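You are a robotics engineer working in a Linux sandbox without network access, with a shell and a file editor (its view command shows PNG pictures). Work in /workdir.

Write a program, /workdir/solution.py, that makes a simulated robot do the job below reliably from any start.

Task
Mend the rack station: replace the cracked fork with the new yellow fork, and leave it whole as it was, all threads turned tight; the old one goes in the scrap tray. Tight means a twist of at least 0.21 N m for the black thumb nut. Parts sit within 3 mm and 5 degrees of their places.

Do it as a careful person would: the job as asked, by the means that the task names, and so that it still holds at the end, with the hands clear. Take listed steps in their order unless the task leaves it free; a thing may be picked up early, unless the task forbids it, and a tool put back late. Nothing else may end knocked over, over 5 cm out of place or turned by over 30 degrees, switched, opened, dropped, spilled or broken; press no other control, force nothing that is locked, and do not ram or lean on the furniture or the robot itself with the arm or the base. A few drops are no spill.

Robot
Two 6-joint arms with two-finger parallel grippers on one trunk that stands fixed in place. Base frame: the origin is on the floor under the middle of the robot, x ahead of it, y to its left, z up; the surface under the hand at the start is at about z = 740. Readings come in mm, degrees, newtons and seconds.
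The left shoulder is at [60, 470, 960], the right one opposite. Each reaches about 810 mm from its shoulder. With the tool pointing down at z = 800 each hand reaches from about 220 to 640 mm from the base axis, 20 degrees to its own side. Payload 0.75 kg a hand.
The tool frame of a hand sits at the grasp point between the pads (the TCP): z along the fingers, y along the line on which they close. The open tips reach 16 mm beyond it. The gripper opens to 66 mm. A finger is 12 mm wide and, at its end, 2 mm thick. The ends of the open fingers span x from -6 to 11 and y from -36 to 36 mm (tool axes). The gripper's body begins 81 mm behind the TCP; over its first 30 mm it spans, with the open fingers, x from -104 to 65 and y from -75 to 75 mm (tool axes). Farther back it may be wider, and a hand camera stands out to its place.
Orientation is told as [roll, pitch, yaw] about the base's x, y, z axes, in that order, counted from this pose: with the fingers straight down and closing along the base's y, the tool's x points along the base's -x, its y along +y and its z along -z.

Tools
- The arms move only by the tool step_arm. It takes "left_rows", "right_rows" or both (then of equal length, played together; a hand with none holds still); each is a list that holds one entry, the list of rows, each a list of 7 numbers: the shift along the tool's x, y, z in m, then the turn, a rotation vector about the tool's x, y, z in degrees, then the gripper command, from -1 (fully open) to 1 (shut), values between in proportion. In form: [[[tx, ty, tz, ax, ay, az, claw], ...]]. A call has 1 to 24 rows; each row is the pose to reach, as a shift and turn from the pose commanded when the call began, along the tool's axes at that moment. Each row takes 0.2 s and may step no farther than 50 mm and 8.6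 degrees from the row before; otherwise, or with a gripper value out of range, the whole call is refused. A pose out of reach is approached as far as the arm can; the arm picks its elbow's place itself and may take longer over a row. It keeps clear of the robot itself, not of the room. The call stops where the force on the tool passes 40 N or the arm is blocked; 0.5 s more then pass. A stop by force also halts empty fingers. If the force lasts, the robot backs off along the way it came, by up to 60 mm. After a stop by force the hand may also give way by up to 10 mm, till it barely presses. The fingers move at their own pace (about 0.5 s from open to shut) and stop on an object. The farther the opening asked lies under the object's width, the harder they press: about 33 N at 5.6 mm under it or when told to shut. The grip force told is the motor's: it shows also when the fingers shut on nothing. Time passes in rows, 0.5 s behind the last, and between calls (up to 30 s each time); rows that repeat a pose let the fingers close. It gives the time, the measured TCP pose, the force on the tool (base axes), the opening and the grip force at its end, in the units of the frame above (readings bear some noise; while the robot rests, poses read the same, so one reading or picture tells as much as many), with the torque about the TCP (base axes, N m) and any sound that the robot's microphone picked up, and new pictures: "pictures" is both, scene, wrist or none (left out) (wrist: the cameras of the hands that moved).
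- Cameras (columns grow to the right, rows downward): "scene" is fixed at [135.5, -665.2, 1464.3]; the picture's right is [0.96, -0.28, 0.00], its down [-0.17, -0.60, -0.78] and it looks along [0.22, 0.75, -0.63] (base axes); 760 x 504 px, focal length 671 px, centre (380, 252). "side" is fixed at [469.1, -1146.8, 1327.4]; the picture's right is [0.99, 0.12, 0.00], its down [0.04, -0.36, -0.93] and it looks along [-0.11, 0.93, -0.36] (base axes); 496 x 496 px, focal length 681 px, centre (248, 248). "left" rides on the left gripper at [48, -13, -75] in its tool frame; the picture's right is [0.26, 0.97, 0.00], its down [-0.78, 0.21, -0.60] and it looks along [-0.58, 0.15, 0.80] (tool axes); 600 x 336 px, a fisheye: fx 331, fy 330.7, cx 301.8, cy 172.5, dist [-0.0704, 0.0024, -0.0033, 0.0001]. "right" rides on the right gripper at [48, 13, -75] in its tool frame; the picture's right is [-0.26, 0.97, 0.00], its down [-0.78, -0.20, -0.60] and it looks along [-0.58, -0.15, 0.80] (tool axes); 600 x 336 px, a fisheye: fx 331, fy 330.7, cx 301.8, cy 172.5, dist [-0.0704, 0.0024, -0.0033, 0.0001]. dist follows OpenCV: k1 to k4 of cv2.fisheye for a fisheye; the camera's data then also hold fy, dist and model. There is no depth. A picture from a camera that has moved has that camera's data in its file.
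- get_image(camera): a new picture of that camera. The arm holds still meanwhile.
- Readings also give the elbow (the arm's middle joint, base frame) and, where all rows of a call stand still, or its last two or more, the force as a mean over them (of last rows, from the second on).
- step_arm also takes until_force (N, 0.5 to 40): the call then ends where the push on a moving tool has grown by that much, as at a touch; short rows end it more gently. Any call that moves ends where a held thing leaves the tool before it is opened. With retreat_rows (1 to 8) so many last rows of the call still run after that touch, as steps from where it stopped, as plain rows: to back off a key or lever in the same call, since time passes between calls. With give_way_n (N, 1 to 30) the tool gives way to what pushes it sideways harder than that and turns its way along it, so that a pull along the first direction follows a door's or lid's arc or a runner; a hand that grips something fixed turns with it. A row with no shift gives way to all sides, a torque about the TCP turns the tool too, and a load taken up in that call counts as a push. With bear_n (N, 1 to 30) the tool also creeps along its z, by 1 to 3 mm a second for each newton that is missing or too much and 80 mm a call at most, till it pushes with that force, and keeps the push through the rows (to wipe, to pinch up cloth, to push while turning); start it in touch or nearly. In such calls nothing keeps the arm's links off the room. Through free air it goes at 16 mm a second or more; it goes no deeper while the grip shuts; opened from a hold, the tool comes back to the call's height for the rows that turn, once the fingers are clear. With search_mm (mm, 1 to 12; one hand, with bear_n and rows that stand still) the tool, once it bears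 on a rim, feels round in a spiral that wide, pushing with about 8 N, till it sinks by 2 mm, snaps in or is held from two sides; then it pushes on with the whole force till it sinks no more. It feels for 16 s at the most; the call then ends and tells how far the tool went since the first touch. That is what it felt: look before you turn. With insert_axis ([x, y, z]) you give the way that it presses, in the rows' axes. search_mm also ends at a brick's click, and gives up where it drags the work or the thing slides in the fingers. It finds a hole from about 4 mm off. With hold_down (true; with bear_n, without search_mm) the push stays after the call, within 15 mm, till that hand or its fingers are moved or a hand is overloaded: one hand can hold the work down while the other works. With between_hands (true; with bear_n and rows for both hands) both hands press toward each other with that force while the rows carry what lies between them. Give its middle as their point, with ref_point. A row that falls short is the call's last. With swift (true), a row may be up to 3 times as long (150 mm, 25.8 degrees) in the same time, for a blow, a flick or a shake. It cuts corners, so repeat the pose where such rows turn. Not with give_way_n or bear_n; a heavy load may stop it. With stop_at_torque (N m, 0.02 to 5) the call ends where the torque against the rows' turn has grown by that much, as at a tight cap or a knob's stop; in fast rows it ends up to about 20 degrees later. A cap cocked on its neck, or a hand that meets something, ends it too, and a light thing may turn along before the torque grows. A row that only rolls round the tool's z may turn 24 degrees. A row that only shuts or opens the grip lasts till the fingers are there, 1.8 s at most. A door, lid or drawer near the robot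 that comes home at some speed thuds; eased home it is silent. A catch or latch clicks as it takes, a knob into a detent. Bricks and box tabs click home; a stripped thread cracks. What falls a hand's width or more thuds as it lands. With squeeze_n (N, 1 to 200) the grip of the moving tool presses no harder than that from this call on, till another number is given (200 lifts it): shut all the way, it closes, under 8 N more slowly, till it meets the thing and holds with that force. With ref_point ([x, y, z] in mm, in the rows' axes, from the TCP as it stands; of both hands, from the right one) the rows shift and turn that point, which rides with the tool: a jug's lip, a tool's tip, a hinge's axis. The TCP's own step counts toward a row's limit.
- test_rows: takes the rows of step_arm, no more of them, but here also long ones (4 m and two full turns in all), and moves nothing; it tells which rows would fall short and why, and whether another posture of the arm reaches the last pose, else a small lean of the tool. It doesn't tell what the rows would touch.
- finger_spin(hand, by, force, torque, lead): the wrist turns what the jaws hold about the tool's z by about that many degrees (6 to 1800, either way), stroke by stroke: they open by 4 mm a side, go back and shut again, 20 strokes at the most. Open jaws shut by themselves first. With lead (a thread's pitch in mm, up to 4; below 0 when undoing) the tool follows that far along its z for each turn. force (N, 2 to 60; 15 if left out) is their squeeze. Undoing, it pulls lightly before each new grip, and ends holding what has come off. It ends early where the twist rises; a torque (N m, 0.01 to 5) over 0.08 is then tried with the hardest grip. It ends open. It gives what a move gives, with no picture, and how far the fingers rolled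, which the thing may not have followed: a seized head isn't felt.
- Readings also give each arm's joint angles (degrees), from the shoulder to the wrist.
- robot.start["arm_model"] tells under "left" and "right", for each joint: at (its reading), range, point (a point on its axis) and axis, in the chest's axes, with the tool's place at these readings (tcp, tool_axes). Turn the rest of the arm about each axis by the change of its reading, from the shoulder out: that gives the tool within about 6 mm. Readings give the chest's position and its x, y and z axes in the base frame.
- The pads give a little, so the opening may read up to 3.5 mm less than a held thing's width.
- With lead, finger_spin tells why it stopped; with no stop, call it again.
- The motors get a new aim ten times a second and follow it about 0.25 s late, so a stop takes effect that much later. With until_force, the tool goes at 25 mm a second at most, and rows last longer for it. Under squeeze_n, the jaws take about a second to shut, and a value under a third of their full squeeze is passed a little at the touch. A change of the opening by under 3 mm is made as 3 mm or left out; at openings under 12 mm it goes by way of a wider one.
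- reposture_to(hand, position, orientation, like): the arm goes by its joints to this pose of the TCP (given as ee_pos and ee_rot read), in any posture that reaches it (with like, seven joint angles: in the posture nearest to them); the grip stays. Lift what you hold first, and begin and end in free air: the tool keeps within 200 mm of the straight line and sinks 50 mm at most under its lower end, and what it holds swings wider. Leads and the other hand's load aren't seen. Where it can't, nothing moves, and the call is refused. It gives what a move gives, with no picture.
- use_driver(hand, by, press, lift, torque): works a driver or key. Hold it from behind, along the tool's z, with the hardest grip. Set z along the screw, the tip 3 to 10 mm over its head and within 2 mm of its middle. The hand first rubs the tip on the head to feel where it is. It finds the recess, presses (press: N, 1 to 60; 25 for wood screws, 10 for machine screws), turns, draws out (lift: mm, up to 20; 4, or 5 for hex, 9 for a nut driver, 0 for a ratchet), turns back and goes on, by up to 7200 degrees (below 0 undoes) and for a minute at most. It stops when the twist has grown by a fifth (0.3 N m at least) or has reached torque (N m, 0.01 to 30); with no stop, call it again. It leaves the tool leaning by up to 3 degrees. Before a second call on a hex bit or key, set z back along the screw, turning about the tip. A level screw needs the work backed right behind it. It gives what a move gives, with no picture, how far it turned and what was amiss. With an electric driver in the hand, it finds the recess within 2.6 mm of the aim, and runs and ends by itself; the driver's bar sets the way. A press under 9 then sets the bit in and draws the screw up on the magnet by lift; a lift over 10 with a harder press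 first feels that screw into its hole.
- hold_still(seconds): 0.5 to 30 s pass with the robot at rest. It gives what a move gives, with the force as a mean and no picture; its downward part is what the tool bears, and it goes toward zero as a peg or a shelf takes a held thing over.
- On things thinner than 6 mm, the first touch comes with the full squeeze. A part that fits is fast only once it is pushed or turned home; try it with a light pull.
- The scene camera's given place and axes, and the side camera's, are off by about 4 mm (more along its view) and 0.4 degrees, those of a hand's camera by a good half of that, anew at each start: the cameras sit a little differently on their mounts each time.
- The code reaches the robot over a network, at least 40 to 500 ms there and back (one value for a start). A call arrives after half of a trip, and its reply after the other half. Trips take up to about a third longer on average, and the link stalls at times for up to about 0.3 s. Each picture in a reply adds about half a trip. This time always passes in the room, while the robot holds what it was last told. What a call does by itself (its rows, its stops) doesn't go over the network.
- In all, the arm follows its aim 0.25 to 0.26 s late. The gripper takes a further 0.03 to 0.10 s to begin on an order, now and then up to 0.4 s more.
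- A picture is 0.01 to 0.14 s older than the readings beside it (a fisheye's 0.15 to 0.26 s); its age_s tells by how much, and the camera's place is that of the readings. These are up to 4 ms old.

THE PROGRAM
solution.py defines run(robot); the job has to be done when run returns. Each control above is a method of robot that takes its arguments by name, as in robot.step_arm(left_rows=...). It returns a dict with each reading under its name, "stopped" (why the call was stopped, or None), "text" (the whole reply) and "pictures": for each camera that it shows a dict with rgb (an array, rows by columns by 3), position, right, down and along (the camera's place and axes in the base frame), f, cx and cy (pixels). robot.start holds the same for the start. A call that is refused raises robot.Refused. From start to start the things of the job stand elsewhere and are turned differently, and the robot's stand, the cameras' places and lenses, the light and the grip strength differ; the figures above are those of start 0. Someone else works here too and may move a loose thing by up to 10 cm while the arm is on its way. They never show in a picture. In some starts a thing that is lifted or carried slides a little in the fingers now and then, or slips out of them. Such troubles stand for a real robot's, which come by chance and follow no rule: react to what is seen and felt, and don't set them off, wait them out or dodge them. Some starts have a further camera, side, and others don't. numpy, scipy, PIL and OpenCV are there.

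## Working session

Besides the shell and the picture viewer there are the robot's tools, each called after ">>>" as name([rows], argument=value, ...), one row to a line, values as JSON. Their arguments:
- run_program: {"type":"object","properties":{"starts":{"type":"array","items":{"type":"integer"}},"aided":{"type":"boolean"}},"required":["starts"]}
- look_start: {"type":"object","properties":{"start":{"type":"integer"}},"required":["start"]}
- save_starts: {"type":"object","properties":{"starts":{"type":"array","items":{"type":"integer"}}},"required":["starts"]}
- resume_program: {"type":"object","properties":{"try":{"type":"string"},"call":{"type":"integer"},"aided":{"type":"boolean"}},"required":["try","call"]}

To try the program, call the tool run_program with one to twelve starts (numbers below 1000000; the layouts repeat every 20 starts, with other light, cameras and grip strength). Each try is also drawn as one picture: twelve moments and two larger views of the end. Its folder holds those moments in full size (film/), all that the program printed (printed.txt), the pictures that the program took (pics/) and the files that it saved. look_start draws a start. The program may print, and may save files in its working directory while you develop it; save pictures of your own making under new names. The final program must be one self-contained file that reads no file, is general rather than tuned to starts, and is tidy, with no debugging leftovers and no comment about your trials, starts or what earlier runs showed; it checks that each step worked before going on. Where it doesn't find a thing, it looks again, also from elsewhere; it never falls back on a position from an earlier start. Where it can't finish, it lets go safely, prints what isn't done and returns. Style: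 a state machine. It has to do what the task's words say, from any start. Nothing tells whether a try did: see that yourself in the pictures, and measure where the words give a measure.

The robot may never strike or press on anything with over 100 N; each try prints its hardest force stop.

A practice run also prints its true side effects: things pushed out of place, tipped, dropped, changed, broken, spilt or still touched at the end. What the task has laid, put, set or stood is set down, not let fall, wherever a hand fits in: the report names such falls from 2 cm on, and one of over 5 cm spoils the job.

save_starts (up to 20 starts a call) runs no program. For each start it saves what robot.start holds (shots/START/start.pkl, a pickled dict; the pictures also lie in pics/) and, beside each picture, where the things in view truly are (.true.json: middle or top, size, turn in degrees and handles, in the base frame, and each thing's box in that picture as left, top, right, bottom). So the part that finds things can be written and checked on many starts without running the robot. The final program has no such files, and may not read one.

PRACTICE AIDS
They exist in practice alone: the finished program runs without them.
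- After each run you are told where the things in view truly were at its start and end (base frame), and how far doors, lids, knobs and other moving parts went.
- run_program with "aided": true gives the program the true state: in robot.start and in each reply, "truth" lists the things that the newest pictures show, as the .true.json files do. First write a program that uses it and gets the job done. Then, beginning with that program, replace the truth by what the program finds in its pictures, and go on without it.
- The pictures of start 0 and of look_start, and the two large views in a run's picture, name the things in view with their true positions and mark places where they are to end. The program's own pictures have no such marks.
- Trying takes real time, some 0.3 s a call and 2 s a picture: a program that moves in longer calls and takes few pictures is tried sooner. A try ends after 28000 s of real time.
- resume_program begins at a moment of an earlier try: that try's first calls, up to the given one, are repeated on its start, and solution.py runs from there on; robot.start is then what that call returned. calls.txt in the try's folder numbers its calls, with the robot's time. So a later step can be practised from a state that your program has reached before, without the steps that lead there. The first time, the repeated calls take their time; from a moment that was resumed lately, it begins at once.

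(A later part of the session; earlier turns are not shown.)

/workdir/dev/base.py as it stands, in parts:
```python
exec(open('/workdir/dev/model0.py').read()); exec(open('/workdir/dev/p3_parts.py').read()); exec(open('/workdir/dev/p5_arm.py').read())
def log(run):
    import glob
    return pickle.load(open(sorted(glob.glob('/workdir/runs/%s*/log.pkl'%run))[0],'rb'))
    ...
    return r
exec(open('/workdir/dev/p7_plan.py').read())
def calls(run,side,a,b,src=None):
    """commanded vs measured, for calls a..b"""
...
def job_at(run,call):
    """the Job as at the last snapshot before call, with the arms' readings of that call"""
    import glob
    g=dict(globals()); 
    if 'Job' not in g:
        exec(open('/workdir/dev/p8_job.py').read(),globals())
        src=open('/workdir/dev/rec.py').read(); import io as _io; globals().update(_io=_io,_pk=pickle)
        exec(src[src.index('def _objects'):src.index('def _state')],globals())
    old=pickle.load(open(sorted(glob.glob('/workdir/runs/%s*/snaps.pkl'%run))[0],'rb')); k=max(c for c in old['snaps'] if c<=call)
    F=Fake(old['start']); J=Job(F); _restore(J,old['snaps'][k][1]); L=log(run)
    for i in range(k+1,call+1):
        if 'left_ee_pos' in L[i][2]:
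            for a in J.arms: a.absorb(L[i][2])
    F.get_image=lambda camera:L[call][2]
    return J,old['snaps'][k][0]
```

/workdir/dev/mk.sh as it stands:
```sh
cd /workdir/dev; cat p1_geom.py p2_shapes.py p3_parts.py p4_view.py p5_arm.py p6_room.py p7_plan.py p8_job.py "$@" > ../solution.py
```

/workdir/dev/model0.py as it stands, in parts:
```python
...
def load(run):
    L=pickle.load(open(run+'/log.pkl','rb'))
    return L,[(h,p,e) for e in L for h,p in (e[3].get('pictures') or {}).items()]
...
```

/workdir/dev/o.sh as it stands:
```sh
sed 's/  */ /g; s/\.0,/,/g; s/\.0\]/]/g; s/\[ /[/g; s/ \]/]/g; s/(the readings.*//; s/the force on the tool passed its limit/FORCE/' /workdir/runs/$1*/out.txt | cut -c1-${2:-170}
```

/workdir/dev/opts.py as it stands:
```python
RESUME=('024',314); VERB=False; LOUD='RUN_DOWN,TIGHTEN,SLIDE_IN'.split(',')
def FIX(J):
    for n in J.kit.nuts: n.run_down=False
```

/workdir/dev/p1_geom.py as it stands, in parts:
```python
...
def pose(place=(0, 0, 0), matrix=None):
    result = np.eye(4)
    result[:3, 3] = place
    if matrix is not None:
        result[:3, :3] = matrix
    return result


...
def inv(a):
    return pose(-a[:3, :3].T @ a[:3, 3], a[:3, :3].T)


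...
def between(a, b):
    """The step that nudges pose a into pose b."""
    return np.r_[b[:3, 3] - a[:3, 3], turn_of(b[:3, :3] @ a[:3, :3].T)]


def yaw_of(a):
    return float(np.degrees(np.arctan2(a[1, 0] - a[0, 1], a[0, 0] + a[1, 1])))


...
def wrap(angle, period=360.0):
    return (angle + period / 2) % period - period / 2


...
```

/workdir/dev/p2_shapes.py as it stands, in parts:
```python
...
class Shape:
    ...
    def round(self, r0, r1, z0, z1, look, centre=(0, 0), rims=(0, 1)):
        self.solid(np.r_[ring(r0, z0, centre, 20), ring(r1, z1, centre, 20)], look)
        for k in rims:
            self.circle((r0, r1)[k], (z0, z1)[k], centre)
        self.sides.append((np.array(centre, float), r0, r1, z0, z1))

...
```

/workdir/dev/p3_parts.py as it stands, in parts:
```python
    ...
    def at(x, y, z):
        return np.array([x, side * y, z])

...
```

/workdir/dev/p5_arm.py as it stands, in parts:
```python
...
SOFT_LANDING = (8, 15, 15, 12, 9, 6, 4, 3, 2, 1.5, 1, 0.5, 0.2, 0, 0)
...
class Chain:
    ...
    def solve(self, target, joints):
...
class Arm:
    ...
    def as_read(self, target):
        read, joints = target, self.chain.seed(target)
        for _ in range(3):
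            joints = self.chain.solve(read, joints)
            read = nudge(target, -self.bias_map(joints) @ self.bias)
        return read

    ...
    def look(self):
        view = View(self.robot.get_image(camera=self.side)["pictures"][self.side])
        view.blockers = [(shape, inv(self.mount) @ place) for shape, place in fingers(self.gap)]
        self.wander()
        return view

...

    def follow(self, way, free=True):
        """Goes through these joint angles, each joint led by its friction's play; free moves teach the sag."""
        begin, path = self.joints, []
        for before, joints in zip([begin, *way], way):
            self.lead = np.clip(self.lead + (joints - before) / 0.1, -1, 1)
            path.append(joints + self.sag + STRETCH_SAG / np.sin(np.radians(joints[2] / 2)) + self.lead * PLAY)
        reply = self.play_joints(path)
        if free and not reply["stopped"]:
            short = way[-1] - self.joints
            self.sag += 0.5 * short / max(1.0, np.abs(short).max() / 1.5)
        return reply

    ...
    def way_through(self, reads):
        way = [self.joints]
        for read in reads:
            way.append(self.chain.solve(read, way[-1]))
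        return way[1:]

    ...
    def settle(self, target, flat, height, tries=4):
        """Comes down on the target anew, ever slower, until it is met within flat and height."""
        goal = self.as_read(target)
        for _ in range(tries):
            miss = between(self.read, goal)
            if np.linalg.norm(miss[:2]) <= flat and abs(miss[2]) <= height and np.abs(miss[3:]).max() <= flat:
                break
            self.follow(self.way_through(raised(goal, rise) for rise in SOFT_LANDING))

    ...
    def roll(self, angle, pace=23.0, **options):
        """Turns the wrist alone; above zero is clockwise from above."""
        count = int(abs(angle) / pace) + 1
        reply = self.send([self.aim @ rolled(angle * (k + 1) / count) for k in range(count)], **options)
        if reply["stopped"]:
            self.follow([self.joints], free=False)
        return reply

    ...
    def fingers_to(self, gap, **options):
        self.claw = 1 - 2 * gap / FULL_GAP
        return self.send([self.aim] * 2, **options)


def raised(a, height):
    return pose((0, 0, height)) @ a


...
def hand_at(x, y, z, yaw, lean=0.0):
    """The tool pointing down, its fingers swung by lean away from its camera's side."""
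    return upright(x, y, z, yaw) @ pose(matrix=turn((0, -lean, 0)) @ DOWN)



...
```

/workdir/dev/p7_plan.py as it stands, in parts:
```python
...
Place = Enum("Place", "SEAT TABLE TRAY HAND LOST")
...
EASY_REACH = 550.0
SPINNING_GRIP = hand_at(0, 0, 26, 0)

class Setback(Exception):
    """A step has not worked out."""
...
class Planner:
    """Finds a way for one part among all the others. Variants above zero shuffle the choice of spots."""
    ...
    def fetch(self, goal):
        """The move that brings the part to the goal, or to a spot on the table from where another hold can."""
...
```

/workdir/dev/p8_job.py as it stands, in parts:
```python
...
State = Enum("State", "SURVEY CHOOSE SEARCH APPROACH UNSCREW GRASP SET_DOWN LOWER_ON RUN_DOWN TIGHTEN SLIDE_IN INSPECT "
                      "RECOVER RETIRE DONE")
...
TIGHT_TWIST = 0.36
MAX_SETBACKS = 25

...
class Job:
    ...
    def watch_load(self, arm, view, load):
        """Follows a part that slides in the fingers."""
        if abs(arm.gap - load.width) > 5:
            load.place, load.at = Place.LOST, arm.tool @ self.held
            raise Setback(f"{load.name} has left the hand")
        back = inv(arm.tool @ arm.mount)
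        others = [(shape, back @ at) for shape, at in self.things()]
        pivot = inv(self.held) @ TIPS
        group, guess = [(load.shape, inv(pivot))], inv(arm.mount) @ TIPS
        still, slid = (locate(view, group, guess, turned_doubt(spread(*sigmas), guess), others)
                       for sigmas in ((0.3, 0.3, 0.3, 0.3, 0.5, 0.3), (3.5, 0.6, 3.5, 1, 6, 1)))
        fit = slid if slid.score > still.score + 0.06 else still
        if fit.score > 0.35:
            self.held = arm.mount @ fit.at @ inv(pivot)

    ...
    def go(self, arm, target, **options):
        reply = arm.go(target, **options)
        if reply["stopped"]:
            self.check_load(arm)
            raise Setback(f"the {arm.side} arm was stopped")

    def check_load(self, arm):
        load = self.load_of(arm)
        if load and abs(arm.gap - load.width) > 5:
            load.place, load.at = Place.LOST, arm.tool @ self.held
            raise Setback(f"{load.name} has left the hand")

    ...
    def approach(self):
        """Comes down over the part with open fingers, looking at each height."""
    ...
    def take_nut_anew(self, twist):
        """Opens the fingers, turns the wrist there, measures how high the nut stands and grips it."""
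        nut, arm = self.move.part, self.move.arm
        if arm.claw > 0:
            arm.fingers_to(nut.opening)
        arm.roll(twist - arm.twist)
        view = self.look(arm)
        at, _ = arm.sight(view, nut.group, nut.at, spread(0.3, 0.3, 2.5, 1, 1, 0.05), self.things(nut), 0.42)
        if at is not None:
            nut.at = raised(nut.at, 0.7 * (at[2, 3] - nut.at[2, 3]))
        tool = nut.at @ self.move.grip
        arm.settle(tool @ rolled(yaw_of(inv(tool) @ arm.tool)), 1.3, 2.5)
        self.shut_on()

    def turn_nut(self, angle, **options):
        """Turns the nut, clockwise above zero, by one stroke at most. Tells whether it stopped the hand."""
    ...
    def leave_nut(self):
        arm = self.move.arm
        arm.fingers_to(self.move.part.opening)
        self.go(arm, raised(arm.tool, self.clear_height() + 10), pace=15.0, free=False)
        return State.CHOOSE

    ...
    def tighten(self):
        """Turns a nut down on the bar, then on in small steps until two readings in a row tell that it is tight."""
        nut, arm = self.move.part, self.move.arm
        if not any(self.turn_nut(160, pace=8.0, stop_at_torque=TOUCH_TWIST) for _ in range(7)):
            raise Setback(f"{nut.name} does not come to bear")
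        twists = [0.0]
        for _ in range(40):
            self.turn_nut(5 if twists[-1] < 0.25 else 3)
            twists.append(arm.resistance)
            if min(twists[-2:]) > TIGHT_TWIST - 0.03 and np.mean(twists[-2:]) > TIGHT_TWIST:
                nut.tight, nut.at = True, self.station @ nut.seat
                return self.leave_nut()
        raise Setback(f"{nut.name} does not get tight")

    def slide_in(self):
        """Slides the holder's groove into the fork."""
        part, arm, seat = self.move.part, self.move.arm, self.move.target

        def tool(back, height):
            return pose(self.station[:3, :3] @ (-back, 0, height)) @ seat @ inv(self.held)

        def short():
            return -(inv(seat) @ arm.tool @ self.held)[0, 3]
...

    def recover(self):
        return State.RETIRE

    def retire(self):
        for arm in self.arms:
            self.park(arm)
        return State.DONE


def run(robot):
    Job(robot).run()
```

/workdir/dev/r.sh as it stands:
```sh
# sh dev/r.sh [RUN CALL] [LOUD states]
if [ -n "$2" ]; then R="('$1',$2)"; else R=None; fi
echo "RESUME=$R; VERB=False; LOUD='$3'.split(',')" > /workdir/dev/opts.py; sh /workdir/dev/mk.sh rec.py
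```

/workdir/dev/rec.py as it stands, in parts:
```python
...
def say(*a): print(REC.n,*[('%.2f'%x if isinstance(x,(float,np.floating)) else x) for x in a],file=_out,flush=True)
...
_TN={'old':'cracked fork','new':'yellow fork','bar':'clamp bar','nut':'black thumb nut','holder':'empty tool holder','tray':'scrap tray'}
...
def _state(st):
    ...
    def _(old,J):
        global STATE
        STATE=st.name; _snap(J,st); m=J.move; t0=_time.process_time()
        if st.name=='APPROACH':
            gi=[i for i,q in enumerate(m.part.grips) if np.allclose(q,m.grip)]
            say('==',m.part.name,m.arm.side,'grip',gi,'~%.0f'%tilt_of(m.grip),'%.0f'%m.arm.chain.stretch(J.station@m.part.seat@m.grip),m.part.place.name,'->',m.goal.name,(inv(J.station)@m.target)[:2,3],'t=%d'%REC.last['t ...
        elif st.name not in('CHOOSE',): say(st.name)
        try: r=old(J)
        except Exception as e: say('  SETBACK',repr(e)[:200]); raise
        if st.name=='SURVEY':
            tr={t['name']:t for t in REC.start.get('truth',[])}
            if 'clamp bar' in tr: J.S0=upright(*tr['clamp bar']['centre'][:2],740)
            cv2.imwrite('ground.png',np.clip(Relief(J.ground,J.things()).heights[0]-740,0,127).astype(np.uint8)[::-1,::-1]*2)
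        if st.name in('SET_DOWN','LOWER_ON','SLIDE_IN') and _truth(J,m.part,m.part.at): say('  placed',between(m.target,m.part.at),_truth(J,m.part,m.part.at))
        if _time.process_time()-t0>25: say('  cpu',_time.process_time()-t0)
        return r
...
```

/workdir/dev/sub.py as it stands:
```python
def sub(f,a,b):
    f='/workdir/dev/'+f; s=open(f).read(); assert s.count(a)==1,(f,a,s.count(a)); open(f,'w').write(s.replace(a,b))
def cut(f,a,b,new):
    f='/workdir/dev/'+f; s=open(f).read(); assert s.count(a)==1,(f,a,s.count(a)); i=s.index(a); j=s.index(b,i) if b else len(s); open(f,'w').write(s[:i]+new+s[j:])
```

```bash
cd /workdir && cat > /tmp/a.py <<'E'
exec(open('/workdir/dev/base.py').read())
np.set_printoptions(precision=2,suppress=True,linewidth=200)
L=log('029')
for i,e in enumerate(L):
    if e and 'truth' in e[2] and e[0]=='get_image' and i>425 and i<545:
        print(i,[(t['name'][:5],np.round(t['centre'],1).tolist(),t['yaw'],t['tilt']) for t in e[2]['truth'] if t['name'] in('black thumb nut','clamp bar')])
print([t for t in L[511][2]['truth'] if 'nut' in t['name']][0])
for i,arm,aim,k,r in calls('029','left',452,492,'024'):
    qa=arm.chain.solve(aim,arm.joints)
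    print(i,len(k['left_rows'][0]),'%.1f'%arm.read[2,3],'q',arm.joints,'e',(qa-arm.joints),arm.grip)
E
python3 /tmp/a.py
```

```text
427 [('clamp', [456.0, -11.0, 830.0], -90.0, 0), ('black', [455.0, 38.0, 848.0], -174.0, 0), ('black', [455.0, -58.0, 849.0], -164.0, 0)]
432 [('clamp', [456.0, -11.0, 830.0], -90.0, 0), ('black', [455.0, 38.0, 848.0], -174.0, 0), ('black', [455.0, -58.0, 847.0], -124.0, 0)]
438 [('clamp', [456.0, -11.0, 830.0], -90.0, 0), ('black', [455.0, 38.0, 848.0], -174.0, 0), ('black', [455.0, -58.0, 846.0], -81.0, 0)]
450 [('clamp', [456.0, -11.0, 830.0], -90.0, 0), ('black', [455.0, 38.0, 848.0], -174.0, 0), ('black', [455.0, -58.0, 846.0], 111.0, 0)]
452 [('clamp', [456.0, -11.0, 830.0], -90.0, 0), ('black', [455.0, 38.0, 848.0], -174.0, 0), ('black', [455.0, -58.0, 846.0], 111.0, 0)]
454 [('clamp', [456.0, -11.0, 830.0], -90.0, 0), ('black', [455.0, 38.0, 848.0], -174.0, 0), ('black', [455.0, -58.0, 846.0], 111.0, 0)]
456 [('clamp', [456.0, -11.0, 830.0], -90.0, 0), ('black', [455.0, 38.0, 848.0], -174.0, 0), ('black', [455.0, -58.0, 846.0], 111.0, 0)]
465 [('clamp', [456.0, -11.0, 830.0], -90.0, 0), ('black', [455.0, 38.0, 847.0], 26.0, 0), ('black', [455.0, -58.0, 846.0], 111.0, 0)]
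473 [('clamp', [456.0, -11.0, 830.0], -90.0, 0), ('black', [455.0, 38.0, 846.0], -132.0, 0), ('black', [455.0, -58.0, 846.0], 111.0, 0)]
482 [('clamp', [456.0, -11.0, 830.0], -90.0, 0), ('black', [455.0, 38.0, 846.0], 69.0, 0), ('black', [455.0, -58.0, 846.0], 111.0, 0)]
500 [('clamp', [456.0, -11.0, 830.0], -90.0, 0), ('black', [455.0, 38.0, 845.0], -68.0, 0), ('black', [455.0, -58.0, 846.0], 111.0, 0)]
502 [('clamp', [456.0, -11.0, 830.0], -90.0, 0), ('black', [455.0, 38.0, 845.0], -68.0, 0), ('black', [455.0, -58.0, 846.0], 111.0, 0)]
504 [('clamp', [456.0, -11.0, 830.0], -90.0, 0), ('black', [455.0, 38.0, 845.0], -68.0, 0), ('black', [455.0, -58.0, 846.0], 111.0, 0)]
511 [('clamp', [456.0, -11.0, 830.0], -90.0, 0), ('black', [455.0, 38.0, 845.0], -68.0, 0), ('black', [455.0, -58.0, 846.0], 111.0, 0)]
533 [('clamp', [456.0, -11.0, 830.0], -90.0, 0), ('black', [455.0, 38.0, 845.0], -68.0, 0), ('black', [455.0, -58.0, 846.0], 49.0, 0)]
535 [('clamp', [456.0, -11.0, 830.0], -90.0, 0), ('black', [455.0, 38.0, 845.0], -68.0, 0), ('black', [455.0, -58.0, 846.0], 49.0, 0)]
537 [('clamp', [456.0, -11.0, 830.0], -90.0, 0), ('black', [455.0, 38.0, 845.0], -68.0, 0), ('black', [455.0, -58.0, 846.0], 49.0, 0)]
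541 [('clamp', [456.0, -11.0, 830.0], -90.0, 0), ('black', [455.0, 38.0, 845.0], -68.0, 0), ('black', [455.0, -58.0, 846.0], 49.0, 0)]
{'name': 'black thumb nut', 'centre': [455.0, 38.0, 845.0], 'size': [30.0, 30.0, 19.0], 'yaw': -68.0, 'tilt': 0, 'foot_top_z': [836.0, 855.0]}
453 6 866.8 q [47.52 56.7  34.88  0.8  87.77 -0.29] e [-0.12  0.13  0.89 -0.13 -0.44  0.15] 0.1
455 7 859.2 q [ 47.54  57.4   34.96   0.74  87.66 159.24] e [-0.14 -0.63  0.91 -0.05 -0.47  0.92] 0.0
457 15 873.2 q [ 47.78  55.99  35.03   0.49  87.94 159.89] e [ 0.06 -0.32  0.91 -0.04 -0.91 -0.06] 0.2
458 15 856.9 q [ 47.65  57.2   35.79   0.66  86.67 159.33] e [-0.31 -0.13  0.17  0.    0.1  -0.32] 0.1
459 15 870.1 q [ 47.59  56.32  34.98   0.7   87.41 159.29] e [-0.26 -0.59  0.62 -0.06 -0.27 -0.23] 0.1
460 15 860.0 q [ 47.57  57.02  35.55   0.57  87.06 159.27] e [-0.04 -0.05  0.1  -0.01  0.08  0.  ] 0.0
461 2 859.9 q [ 47.56  57.02  35.57   0.66  87.07 159.25] e [-0.02 -0.05  0.07 -0.11  0.07  0.03] 33.0
462 21 859.5 q [47.6  57.62 34.48  0.7  87.25 -0.31] e [-0.07 -0.6   1.06 -0.17  0.03 -0.42] 32.9
463 2 856.8 q [47.64 57.5  35.23  0.6  87.23 -0.67] e [-0.11 -0.48  0.32 -0.07  0.05 -0.07] 0.2
464 7 856.9 q [ 47.6   57.58  35.05   0.75  87.92 159.09] e [-0.06 -0.61  0.59 -0.2  -0.78  0.85] 0.0
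466 15 871.8 q [ 47.64  56.04  35.2    0.55  87.31 159.25] e [ 0.07 -0.26  0.1  -0.08  0.07  0.05] 0.1
467 15 861.0 q [ 47.63  57.75  33.93   0.66  87.98 159.03] e [ 0.08 -0.54  1.25 -0.13 -0.52 -0.16] 0.0
468 15 867.4 q [ 47.61  56.03  36.06   0.67  86.72 159.  ] e [ 0.13 -0.41 -0.37 -0.21  0.48  0.33] 0.0
469 2 867.7 q [ 47.65  56.05  35.96   0.56  87.08 159.05] e [ 0.1  -0.43 -0.27 -0.11  0.12  0.29] 33.0
470 21 867.1 q [47.64 56.74 34.74  0.6  87.57 -0.07] e [ 0.1  -1.06  0.86 -0.16 -0.22 -0.61] 32.8
471 2 869.1 q [47.65 56.72 34.4   0.6  88.43 -0.34] e [ 0.09 -1.04  1.19 -0.17 -1.09 -0.33] 0.0
472 7 862.6 q [ 47.7   56.84  35.39   0.59  87.62 158.7 ] e [ 0.05 -1.22  0.3  -0.14 -0.42  0.98] 0.1
474 15 873.9 q [ 47.66  56.12  34.64   0.56  88.33 158.87] e [-0.   -0.06  0.51 -0.18 -0.62 -0.08] 0.0
475 15 860.4 q [ 47.69  57.35  34.83   0.48  87.42 158.39] e [-0.03  0.09  0.49 -0.1  -0.06 -0.03] 0.1
476 15 872.5 q [ 47.69  56.49  34.19   0.44  88.47 158.9 ] e [-0.14 -0.38  1.2   0.05 -1.02  0.22] 0.0
477 15 859.4 q [ 47.64  57.3   35.11   0.72  87.39 158.43] e [-0.2  -0.    0.67 -0.07 -0.37 -0.05] 0.1
478 2 859.4 q [ 47.59  57.29  35.13   0.63  87.34 158.38] e [-0.15  0.01  0.65  0.02 -0.32 -0.  ] 33.0
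479 21 858.4 q [47.6  57.69 34.55  0.71 87.12 -1.21] e [-0.17 -0.34  1.13 -0.08  0.04 -0.42] 33.2
480 2 858.7 q [47.57 57.64 34.59  0.8  87.84 -1.44] e [-0.14 -0.29  1.1  -0.17 -0.68 -0.19] 0.0
481 8 851.5 q [ 47.57  57.96  35.33   0.82  87.07 158.96] e [-0.13 -0.66  0.45 -0.17 -0.05  0.86] 0.0
483 15 869.1 q [ 47.61  56.26  35.28   0.38  87.15 159.42] e [ 0.18  0.06  0.16 -0.12 -0.02 -0.09] 0.1
484 15 856.9 q [ 47.77  57.79  34.63   0.43  87.58 158.88] e [ 0.25 -0.03  0.51 -0.11 -0.21 -0.15] 0.1
485 15 873.4 q [ 47.76  56.65  33.7    0.44  88.47 159.18] e [-0.1  -0.27  1.47 -0.14 -1.08  0.3 ] 0.0
486 15 856.2 q [ 47.6   57.83  34.69   0.45  87.7  159.1 ] e [-0.25 -0.2   0.97 -0.18 -0.73 -0.04] 0.0
487 2 855.4 q [ 47.59  57.6   35.3    0.49  87.24 159.09] e [-0.24  0.03  0.37 -0.21 -0.27 -0.04] 33.0
488 21 854.9 q [47.56 57.97 34.67  0.51 86.65 30.85] e [ -0.22  -0.29   0.89  -0.25   0.47 -31.81] 33.9
489 1 854.9 q [47.56 57.57 35.45  0.48 86.04 31.15] e [-0.29  0.56  0.2  -0.14 -0.09 -0.33] 33.0
490 1 854.8 q [47.57 57.41 35.79  0.45 85.72 27.66] e [-0.3   0.73 -0.15 -0.11  0.24 -1.84] 33.3
491 1 854.9 q [47.55 57.17 36.23  0.54 85.4  25.03] e [-0.28  0.97 -0.6  -0.21  0.56 -2.21] 33.4
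492 2 854.9 q [47.57 57.26 36.07  0.51 85.39 24.85] e [-0.29  0.88 -0.43 -0.17  0.57 -2.03] 0.0
```

```bash
cd /workdir && python3 - <<'E'
exec(open('dev/sub.py').read())
sub('p5_arm.py',"def follow(self, way, free=True):","def follow(self, way, free=True, fade=1.0):")
sub('p5_arm.py',"np.clip(self.lead + (joints","np.clip(fade * self.lead + (joints")
sub('p5_arm.py',"for rise in SOFT_LANDING))","for rise in SOFT_LANDING), fade=0.8)")
E
sh dev/r.sh 029 454; cat >> dev/opts.py <<'E'
def EXP(J):
    arm=J.move.arm; part=J.move.part; base=part.at@J.move.grip
    for fade in (1.0,.8,.6,np.array([1,.7,1,1,1,1])):
        ms=[]
        for rep in range(10):
            goal=arm.as_read(base)
            arm.follow(arm.way_through(raised(goal,h) for h in SOFT_LANDING),fade=fade)
            ms.append(between(arm.read,goal)[:3])
        ms=np.array(ms); say(fade,ms.mean(0),ms[1:].std(0),ms[:,2])
E
python3 - <<'E'
import pickle,glob
for f in sorted(glob.glob('/workdir/runs/*/log.pkl')):
    try: L=pickle.load(open(f,'rb'))
    except Exception as e: continue
    m=[max([e[2].get(s+'_finger_force',0) for e in L if e and isinstance(e[2],dict)] or [0]) for s in('left','right')]
    print(f.split('/')[3],m,end='; ')
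E
```

```text
002_start0 [0, 0]; 003_start2 [0, 0]; 003_start4 [0, 0]; 004_start2 [0.3, 0.2]; 005_start14 [0.2, 0.2]; 006_start14 [0.3, 0.2]; 007_start0 [0.2, 0.2]; 008_start0 [0.2, 33.3]; 009_start0 [33.5, 33.6]; 010_start0 [33.8, 33.9]; 011_start0 [0.1, 0.2]; 012_start0 [0.3, 0.2]; 013_start0 [0.2, 0.2]; 014_start0 [33.9, 33.4]; 015_start1 [0.1, 0.1]; 016_start1 [33.7, 33.6]; 017_start1 [34.0, 0.2]; 018_start1 [33.8, 0.3]; 019_start1 [33.6, 0.2]; 020_start1 [33.9, 0.2]; 021_start1 [33.8, 0.3]; 022_start1 [33.4, 0.1]; 023_start1 [25.5, 0.2]; 024_start1 [33.6, 33.9]; 025_start1 [0.2, 0.2]; 026_start1 [0.1, 0.2]; 027_start1 [0.2, 0.2]; 028_start1 [0.2, 0.2]; 029_start1 [33.9, 33.8]; 
```

>>> resume_program(try="029_start1", call=454)

```text
start 1: the program ran to its end; ended at 1055 s after 40 calls; force stops 0; side effects: none; picture: runs/030_start1/film.png
truly, at the start (base frame, mm): yellow fork middle [364.0, 124.0, 747.0], turned 131.0 degrees; clamp bar middle [455.0, -10.0, 830.0], turned -90.0 degrees; empty tool holder middle [395.0, -10.0, 831.0], turned -90.0 degrees; black thumb nut middle [455.0, 38.0, 845.0], turned -90.0 degrees; black thumb nut middle [455.0, -58.0, 845.0], turned -90.0 degrees; cracked fork middle [425.0, -10.0, 817.0], turned -90.0 degrees; fork scrap top [440.0, -210.0, 744.0], turned -90.0 degrees; scrap tray middle [440.0, -210.0, 752.0], turned -90.0 degrees; flange disc middle [355.0, -380.0, 744.0], turned -90.0 degrees; long sanding strip middle [460.0, -380.0, 763.0], turned 0.0 degrees; rack station leaflet middle [637.0, -10.0, 873.0], turned -90.0 degrees; long sanding strip middle [460.0, -418.0, 763.0], turned 0.0 degrees; long sanding strip middle [460.0, -456.0, 763.0], turned 0.0 degrees; flange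 disc middle [355.0, -470.0, 744.0], turned -90.0 degrees; long strip rack middle [460.0, -475.0, 747.0], turned -90.0 degrees; long sanding strip middle [460.0, -494.0, 763.0], turned 0.0 degrees
truly, at the end (base frame, mm): yellow fork middle [425.0, -10.0, 817.0], turned -90.0 degrees; clamp bar middle [456.0, -11.0, 830.0], turned -90.0 degrees; empty tool holder middle [276.0, -295.0, 802.0], turned -90.0 degrees; black thumb nut middle [455.0, 38.0, 848.0], turned -174.0 degrees; black thumb nut middle [455.0, -58.0, 846.0], turned 111.0 degrees; cracked fork middle [436.0, -210.0, 751.0], turned -90.0 degrees; fork scrap top [441.0, -210.0, 744.0], turned -90.0 degrees; rack station leaflet middle [637.0, -10.0, 873.0], turned -90.0 degrees; scrap tray middle [441.0, -210.0, 752.0], turned -90.0 degrees; flange disc middle [355.0, -380.0, 744.0], turned -90.0 degrees; flange disc middle [355.0, -470.0, 744.0], turned -90.0 degrees; long sanding strip middle [460.0, -380.0, 763.0], turned 0.0 degrees; long sanding strip middle [460.0, -418.0, 763.0], turned 0.0 degrees; slotted hub middle [345.0, -560.0, 758.0], turned -90.0 degrees; long sanding strip middle [460.0, -456.0, 763.0], turned 0.0 degrees; long sanding strip middle [460.0, -494.0, 763.0], turned 0.0 degrees
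```

```bash
cd /workdir && sh dev/o.sh 030
```

```text
464 1.00 [0.1 -0.3 0.2] [1.1 1.2 6.1] [0.8 -3.6 5.3 -7.2 13.1 -4.8 -0.7 -5.3 3.4 1.7]
474 0.80 [0.2 0.1 -0.1] [0.7 0.6 3.4] [0.2 2.6 -6.7 -1.5 2.5 1.8 -3.2 3. -2.7 3.7]
484 0.60 [-0. 0.1 -0.2] [0.6 0.7 3.5] [-0. -2.3 0.1 -3.7 -1.7 8.3 -2.9 -2.2 0.3 2.2]
494 [1. 0.7 1. 1. 1. 1.] [0.1 -0.1 0.1] [0.7 0.9 2.9] [2.4 3. 0.8 1.9 4.7 -4.5 -2.7 -1. -0. -3.7]
494 END t=1054 setbacks 0
```

```bash
cd /workdir && sh dev/r.sh 029 529; cat >> dev/opts.py <<'E'
def EXP(J):
    nut=J.kit.nuts[0]
    J.move=Planner(nut,J.kit,J.arms,J.station,J.ground).fetch(Place.SEAT); nut.at=J.move.start; J.approach(); arm=J.move.arm
    def yaw(): return [t['yaw'] for t in REC.last['truth'] if 'nut' in t['name']]
    for depth in (29,25,21,18):
        J.move.grip=J.move.grip.copy(); J.move.grip[2,3]=depth
        J.take_nut_anew(-60); y=yaw(); T=[];E=[];G=[]
        for k in range(14):
            arm.roll(3); T.append(arm.resistance); E.append(yaw_of(inv(arm.read)@arm.aim)); G.append(arm.gap)
        say(depth,'z %.1f'%((inv(J.station)@arm.tool)[2,3]-96),y,'T',np.round(np.array(T)*100).astype(int),'e',np.array(E),np.array(G))
    J.take_nut_anew(60); y=yaw(); T=[];G=[]
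    for k in range(16):
        arm.roll(-3); T.append(arm.resistance); G.append(arm.gap)
    J.look(arm); say('undo',y,yaw(),np.round(np.array(T)*100).astype(int),np.array(G))
E
```

```text
(no output)
```

>>> resume_program(try="029_start1", call=529, aided=true)

```text
start 1: the program ran to its end; ended at 1190 s after 108 calls; force stops 0; side effects: fork nut is still touched; picture: runs/031_start1/film.png
truly, at the start (base frame, mm): yellow fork middle [364.0, 124.0, 747.0], turned 131.0 degrees; clamp bar middle [455.0, -10.0, 830.0], turned -90.0 degrees; empty tool holder middle [395.0, -10.0, 831.0], turned -90.0 degrees; black thumb nut middle [455.0, 38.0, 845.0], turned -90.0 degrees; black thumb nut middle [455.0, -58.0, 845.0], turned -90.0 degrees; cracked fork middle [425.0, -10.0, 817.0], turned -90.0 degrees; fork scrap top [440.0, -210.0, 744.0], turned -90.0 degrees; scrap tray middle [440.0, -210.0, 752.0], turned -90.0 degrees; flange disc middle [355.0, -380.0, 744.0], turned -90.0 degrees; long sanding strip middle [460.0, -380.0, 763.0], turned 0.0 degrees; rack station leaflet middle [637.0, -10.0, 873.0], turned -90.0 degrees; long sanding strip middle [460.0, -418.0, 763.0], turned 0.0 degrees; long sanding strip middle [460.0, -456.0, 763.0], turned 0.0 degrees; flange disc middle [355.0, -470.0, 744.0], turned -90.0 degrees; long strip rack middle [460.0, -475.0, 747.0], turned -90.0 degrees; long sanding strip middle [460.0, -494.0, 763.0], turned 0.0 degrees
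truly, at the end (base frame, mm): yellow fork middle [425.0, -10.0, 817.0], turned -90.0 degrees; clamp bar middle [456.0, -11.0, 830.0], turned -90.0 degrees; empty tool holder middle [276.0, -295.0, 802.0], turned -90.0 degrees; black thumb nut middle [455.0, 38.0, 845.0], turned -68.0 degrees; black thumb nut middle [455.0, -58.0, 845.0], turned 28.0 degrees; cracked fork middle [436.0, -210.0, 751.0], turned -90.0 degrees; fork scrap top [441.0, -210.0, 744.0], turned -90.0 degrees; scrap tray middle [441.0, -210.0, 752.0], turned -90.0 degrees; rack station leaflet middle [637.0, -10.0, 873.0], turned -90.0 degrees; long sanding strip middle [460.0, -380.0, 763.0], turned 0.0 degrees; flange disc middle [355.0, -380.0, 744.0], turned -90.0 degrees; long sanding strip middle [460.0, -418.0, 763.0], turned 0.0 degrees; long strip rack middle [460.0, -475.0, 747.0], turned -90.0 degrees; flange disc middle [355.0, -470.0, 744.0], turned -90.0 degrees
```

```bash
cd /workdir && sh dev/o.sh 031 400
```

```text
529 == the right nut right grip [] ~0 580 SEAT -> SEAT [0. -48.] t=1068
556 29 z 29.8 [-68, 49] T [19 17 30 37 47 41 44 41 50 55 58 52 54 53] e [1.2 1.4 1.5 1.8 1.5 1.9 1.9 1.7 1.9 2.1 2.3 2.3 2. 1.8] [28.5 28.1 28.1 28.1 28.1 28.1 28.1 28.1 28.1 28.5 28.5 28.5 28.9 28.9]
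576 25 z 23.3 [-68, 30] T [50 50 47 45 25 26 31 48 48 25 34 31 24 38] e [1.8 1.7 1.8 1.6 1.4 1.2 1.3 1.6 1.7 1.3 1.8 1.4 1.3 1.5] [28.5 28.5 28.9 28.9 28.5 28.1 27.7 27.7 27.7 27.4 27.4 26.2 25.8 25.5]
595 21 z 20.5 [-68, 29] T [46 53 49 46 20 33 30 40 50 52 42 33 20 28] e [1.8 1.8 2.1 2.1 1.9 1.6 1.4 1.2 1.8 1.9 1.5 1.7 1. 1.2] [28.1 28.5 28.5 28.9 28.5 28.1 28.1 27.7 27.7 27.7 27.4 27. 26.2 25.5]
614 18 z 18.3 [-68, 28] T [37 53 53 50 42 22 28 28 40 52 57 36 28 19] e [1.9 2.2 2. 1.9 1.7 1.4 1.6 1.7 1.5 1.8 1.8 1.7 1.3 1.1] [28.1 28.5 28.5 28.9 28.9 28.5 28.5 28.1 28.1 28.1 28.1 27.4 27. 26.2]
637 undo [-68, 26] [-68, 28] [-56 -50 -44 -46 -26 -24 -34 -37 -44 -24 -34 -10 -23 -35 -28 -39] [28.5 28.5 28.9 28.9 28.5 28.1 28.1 27.7 27.7 27.4 27. 26.2 25.8 25.1 24.7 24.3]
637 END t=1189 setbacks 0
```

```bash
cd /workdir && python3 - <<'E'
exec(open('dev/sub.py').read())
sub('p7_plan.py',"hand_at(0, 0, 26, 0)","hand_at(0, 0, 25, 0)")
sub('p8_job.py',"1.3, 2.5)","1.3, 3.0, 5)")
sub('p8_job.py',"""        if abs(arm.gap - load.width) > 5:
            load.place, load.at = Place.LOST, arm.tool @ self.held
            raise Setback(f"{load.name} has left the hand")
        back = inv""","""        self.check_load(arm)
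        back = inv""")
cut('p8_job.py',"        twists = [0.0]\n","    def slide_in",'''        for _ in range(5):
            twists = [0.0]
            while len(twists) < 14 and arm.gap > nut.width - 1.5:
                self.turn_nut(5 if twists[-1] < 0.25 else 3)
                twists.append(arm.resistance)
                if min(twists[-2:]) > TIGHT_TWIST - 0.03 and np.mean(twists[-2:]) > TIGHT_TWIST:
                    nut.tight, nut.at = True, self.station @ nut.seat
                    return self.leave_nut()
            self.take_nut_anew(wrap(arm.twist - 70, 180))
        raise Setback(f"{nut.name} does not get tight")

''')
cut('p8_job.py',"    def recover(self):","    def retire",'''    def recover(self):
        """Draws the hand back from where things went wrong."""
        if self.setbacks > MAX_SETBACKS:
            return State.RETIRE
        if self.move is None:
            return State.SURVEY if self.ground is None else State.CHOOSE
        part, arm = self.move.part, self.move.arm
        if part.place is not Place.HAND:
            arm.fingers_to(part.opening)
            self.go(arm, raised(arm.tool, 50), pace=10.0, free=False)
            return State.CHOOSE
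        if part is self.kit.holder and self.move.goal is Place.SEAT:
            self.go(arm, pose(self.station[:3, :3] @ (-45, 0, 0)) @ arm.tool, pace=4.0, free=False)
        self.go(arm, raised(arm.tool, 40), pace=4.0, free=False)
        if self.move.goal is Place.SEAT:
            self.move.goal = Place.TABLE
        return State.SET_DOWN

''')
sub('p8_job.py',"MAX_SETBACKS = 25","MAX_SETBACKS = 4")
sub('rec.py',"""        except Exception as e: say('  SETBACK',repr(e)[:200]); raise
""","""        except Exception as e: say('  SETBACK',repr(e)[:200]); raise
        finally:
            if st.name=='SEARCH': say('  truth',[(t['name'][:8],t['centre'],t['yaw'],t['tilt']) for t in REC.last.get('truth',[]) if t['name'] in _TN.values()])
""")
E
sh dev/r.sh "" "" TIGHTEN
```

```text
(no output)
```

>>> run_program(starts=[0,2,3,5], aided=true)

```text
start 0: the program ran to its end; ended at 417 s after 190 calls; force stops 0; side effects: fork bar is still touched; picture: runs/032_start0/film.png
truly, at the start (base frame, mm): yellow fork middle [335.0, 98.0, 747.0], turned 46.0 degrees; clamp bar middle [455.0, -10.0, 830.0], turned -90.0 degrees; empty tool holder middle [395.0, -10.0, 831.0], turned -90.0 degrees; black thumb nut middle [455.0, 38.0, 845.0], turned -90.0 degrees; black thumb nut middle [455.0, -58.0, 845.0], turned -90.0 degrees; cracked fork middle [425.0, -10.0, 817.0], turned -90.0 degrees; fork scrap top [440.0, -210.0, 744.0], turned -90.0 degrees; scrap tray middle [440.0, -210.0, 752.0], turned -90.0 degrees; flange disc middle [355.0, -380.0, 744.0], turned -90.0 degrees; long sanding strip middle [460.0, -380.0, 763.0], turned 0.0 degrees; rack station leaflet middle [637.0, -10.0, 873.0], turned -90.0 degrees; long sanding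 strip middle [460.0, -418.0, 763.0], turned 0.0 degrees
truly, at the end (base frame, mm): yellow fork middle [335.0, 98.0, 747.0], turned 46.0 degrees; clamp bar middle [226.0, 342.0, 1015.0], turned -65.0 degrees; empty tool holder middle [267.0, -288.0, 802.0], turned -89.0 degrees; black thumb nut middle [476.0, 122.0, 749.0], turned -59.0 degrees; black thumb nut middle [376.0, -111.0, 749.0], turned -58.0 degrees; cracked fork middle [425.0, -10.0, 817.0], turned -90.0 degrees; fork scrap top [440.0, -210.0, 744.0], turned -90.0 degrees; flange disc middle [355.0, -380.0, 744.0], turned -90.0 degrees; flange disc middle [355.0, -470.0, 744.0], turned -90.0 degrees; long sanding strip middle [460.0, -380.0, 763.0], turned 0.0 degrees; scrap tray middle [440.0, -210.0, 752.0], turned -90.0 degrees; long sanding strip middle [460.0, -418.0, 763.0], turned 0.0 degrees; slotted hub middle [345.0, -560.0, 758.0], turned -90.0 degrees; long sanding strip middle [460.0, -456.0, 763.0], turned 0.0 degrees; long sanding strip middle [460.0, -494.0, 763.0], turned 0.0 degrees; long strip rack middle [460.0, -475.0, 747.0], turned -90.0 degrees
set_down: there is no room for the clamp bar
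set_down: there is no room for the clamp bar
set_down: there is no room for the clamp bar
set_down: there is no room for the clamp bar
set_down: there is no room for the clamp bar

start 2: the program ran to its end; ended at 427 s after 218 calls; force stops 0; side effects: fork cracked is still touched; picture: runs/032_start2/film.png
truly, at the start (base frame, mm): yellow fork middle [291.0, -58.0, 747.0], turned -166.0 degrees; clamp bar middle [455.0, 40.0, 830.0], turned -90.0 degrees; empty tool holder middle [395.0, 40.0, 831.0], turned -90.0 degrees; black thumb nut middle [455.0, 88.0, 845.0], turned -90.0 degrees; black thumb nut middle [455.0, -8.0, 845.0], turned -90.0 degrees; cracked fork middle [425.0, 40.0, 817.0], turned -90.0 degrees; fork scrap top [440.0, -160.0, 744.0], turned -90.0 degrees; rack station leaflet middle [638.0, 57.0, 873.0], turned -90.0 degrees; scrap tray middle [440.0, -160.0, 752.0], turned -90.0 degrees; flange disc middle [355.0, -330.0, 744.0], turned -90.0 degrees; long sanding strip middle [460.0, -330.0, 763.0], turned 0.0 degrees
truly, at the end (base frame, mm): yellow fork middle [291.0, -58.0, 747.0], turned -166.0 degrees; clamp bar middle [342.0, 179.0, 746.0], turned -90.0 degrees; empty tool holder middle [269.0, 303.0, 802.0], turned -89.0 degrees; black thumb nut middle [401.0, 162.0, 749.0], turned -29.0 degrees; black thumb nut middle [295.0, -161.0, 749.0], turned 42.0 degrees; cracked fork middle [211.0, -336.0, 1029.0], turned -26.0 degrees; fork scrap top [440.0, -160.0, 744.0], turned -90.0 degrees; flange disc middle [355.0, -330.0, 744.0], turned -90.0 degrees; flange disc middle [355.0, -420.0, 744.0], turned -90.0 degrees; slotted hub middle [345.0, -510.0, 758.0], turned -90.0 degrees; long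 sanding strip middle [460.0, -330.0, 763.0], turned 0.0 degrees; long sanding strip middle [460.0, -368.0, 763.0], turned 0.0 degrees; long sanding strip middle [460.0, -406.0, 763.0], turned 0.0 degrees; long sanding strip middle [460.0, -444.0, 763.0], turned 0.0 degrees; long strip rack middle [460.0, -425.0, 747.0], turned -90.0 degrees; scrap tray middle [440.0, -160.0, 752.0], turned -90.0 degrees
set_down: there is no room for the cracked fork
set_down: there is no room for the cracked fork
set_down: there is no room for the cracked fork
set_down: there is no room for the cracked fork
set_down: there is no room for the cracked fork

start 3: the program ran to its end; ended at 414 s after 195 calls; force stops 0; side effects: fork bar is still touched; picture: runs/032_start3/film.png
truly, at the start (base frame, mm): yellow fork middle [359.0, 84.0, 747.0], turned -91.0 degrees; clamp bar middle [455.0, -60.0, 830.0], turned -90.0 degrees; empty tool holder middle [395.0, -60.0, 831.0], turned -90.0 degrees; black thumb nut middle [455.0, -12.0, 845.0], turned -90.0 degrees; black thumb nut middle [455.0, -108.0, 845.0], turned -90.0 degrees; cracked fork middle [425.0, -60.0, 817.0], turned -90.0 degrees; fork scrap top [440.0, -260.0, 744.0], turned -90.0 degrees; scrap tray middle [440.0, -260.0, 752.0], turned -90.0 degrees; long sanding strip middle [460.0, -430.0, 763.0], turned 0.0 degrees; flange disc middle [355.0, -430.0, 744.0], turned -90.0 degrees; long sanding strip middle [460.0, -468.0, 763.0], turned 0.0 degrees; long sanding strip middle [460.0, -506.0, 763.0], turned 0.0 degrees; rack station leaflet middle [637.0, -60.0, 873.0], turned -90.0 degrees; flange disc middle [355.0, -520.0, 744.0], turned -90.0 degrees; long strip rack middle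 [460.0, -525.0, 747.0], turned -90.0 degrees; long sanding strip middle [460.0, -544.0, 763.0], turned 0.0 degrees
truly, at the end (base frame, mm): yellow fork middle [359.0, 84.0, 747.0], turned -91.0 degrees; clamp bar middle [221.0, 328.0, 1014.0], turned -66.0 degrees; empty tool holder middle [260.0, -345.0, 802.0], turned -89.0 degrees; black thumb nut middle [306.0, -166.0, 749.0], turned -13.0 degrees; black thumb nut middle [365.0, -149.0, 749.0], turned -48.0 degrees; cracked fork middle [425.0, -60.0, 817.0], turned -90.0 degrees; fork scrap top [440.0, -260.0, 744.0], turned -90.0 degrees; flange disc middle [355.0, -430.0, 744.0], turned -90.0 degrees; scrap tray middle [440.0, -260.0, 752.0], turned -90.0 degrees; flange disc middle [355.0, -520.0, 744.0], turned -90.0 degrees; long sanding strip middle [460.0, -430.0, 763.0], turned 0.0 degrees; long sanding strip middle [460.0, -468.0, 763.0], turned 0.0 degrees; long sanding strip middle [460.0, -506.0, 763.0], turned 0.0 degrees; slotted hub middle [345.0, -610.0, 758.0], turned -90.0 degrees; long sanding strip middle [460.0, -544.0, 763.0], turned 0.0 degrees; long strip rack middle [460.0, -525.0, 747.0], turned -90.0 degrees
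set_down: there is no room for the clamp bar
set_down: there is no room for the clamp bar
set_down: there is no room for the clamp bar
set_down: there is no room for the clamp bar
set_down: there is no room for the clamp bar

start 5: the program ran to its end; ended at 504 s after 240 calls; force stops 0; side effects: none; picture: runs/032_start5/film.png
truly, at the start (base frame, mm): yellow fork middle [348.0, 30.0, 747.0], turned -92.0 degrees; clamp bar middle [455.0, -60.0, 830.0], turned -90.0 degrees; empty tool holder middle [395.0, -60.0, 831.0], turned -90.0 degrees; black thumb nut middle [455.0, -12.0, 845.0], turned -90.0 degrees; black thumb nut middle [455.0, -108.0, 845.0], turned -90.0 degrees; cracked fork middle [425.0, -60.0, 817.0], turned -90.0 degrees; fork scrap top [440.0, -260.0, 744.0], turned -90.0 degrees; scrap tray middle [440.0, -260.0, 752.0], turned -90.0 degrees; rack station leaflet middle [637.0, -60.0, 873.0], turned -90.0 degrees; long sanding strip middle [460.0, -430.0, 763.0], turned 0.0 degrees; flange disc middle [355.0, -430.0, 744.0], turned -90.0 degrees; long sanding strip middle [460.0, -468.0, 763.0], turned 0.0 degrees; long sanding strip middle [460.0, -506.0, 763.0], turned 0.0 degrees; flange disc middle [355.0, -520.0, 744.0], turned -90.0 degrees; long strip rack middle [460.0, -525.0, 747.0], turned -90.0 degrees; long sanding strip middle [460.0, -544.0, 763.0], turned 0.0 degrees
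truly, at the end (base frame, mm): yellow fork middle [348.0, 30.0, 747.0], turned -92.0 degrees; clamp bar middle [349.0, -112.0, 746.0], turned -48.0 degrees; empty tool holder middle [486.0, 211.0, 802.0], turned -90.0 degrees; black thumb nut middle [304.0, -179.0, 749.0], turned 14.0 degrees; black thumb nut middle [337.0, -156.0, 749.0], turned -58.0 degrees; cracked fork middle [358.0, -54.0, 753.0], turned -46.0 degrees; fork scrap top [440.0, -260.0, 744.0], turned -90.0 degrees; flange disc middle [355.0, -430.0, 744.0], turned -90.0 degrees; scrap tray middle [440.0, -260.0, 752.0], turned -90.0 degrees; flange disc middle [355.0, -520.0, 744.0], turned -90.0 degrees; long sanding strip middle [460.0, -430.0, 763.0], turned 0.0 degrees; long sanding strip middle [460.0, -468.0, 763.0], turned 0.0 degrees; long sanding strip middle [460.0, -506.0, 763.0], turned 0.0 degrees; slotted hub middle [345.0, -610.0, 758.0], turned -90.0 degrees; long sanding strip middle [460.0, -544.0, 763.0], turned 0.0 degrees; long strip rack middle [460.0, -525.0, 747.0], turned -90.0 degrees
grasp: the clamp bar does not come free
recover: the clamp bar has left the hand
grasp: the fingers missed the cracked fork
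grasp: the fingers missed the cracked fork
grasp: the fingers missed the cracked fork
```

```bash
cd /workdir; ls runs | tail -4; cat dev/o.sh
```

```text
032_start0
032_start2
032_start3
032_start5
sed 's/  */ /g; s/\.0,/,/g; s/\.0\]/]/g; s/\[ /[/g; s/ \]/]/g; s/(the readings.*//; s/the force on the tool passed its limit/FORCE/' /workdir/runs/$1*/out.txt | cut -c1-${2:-170}
```

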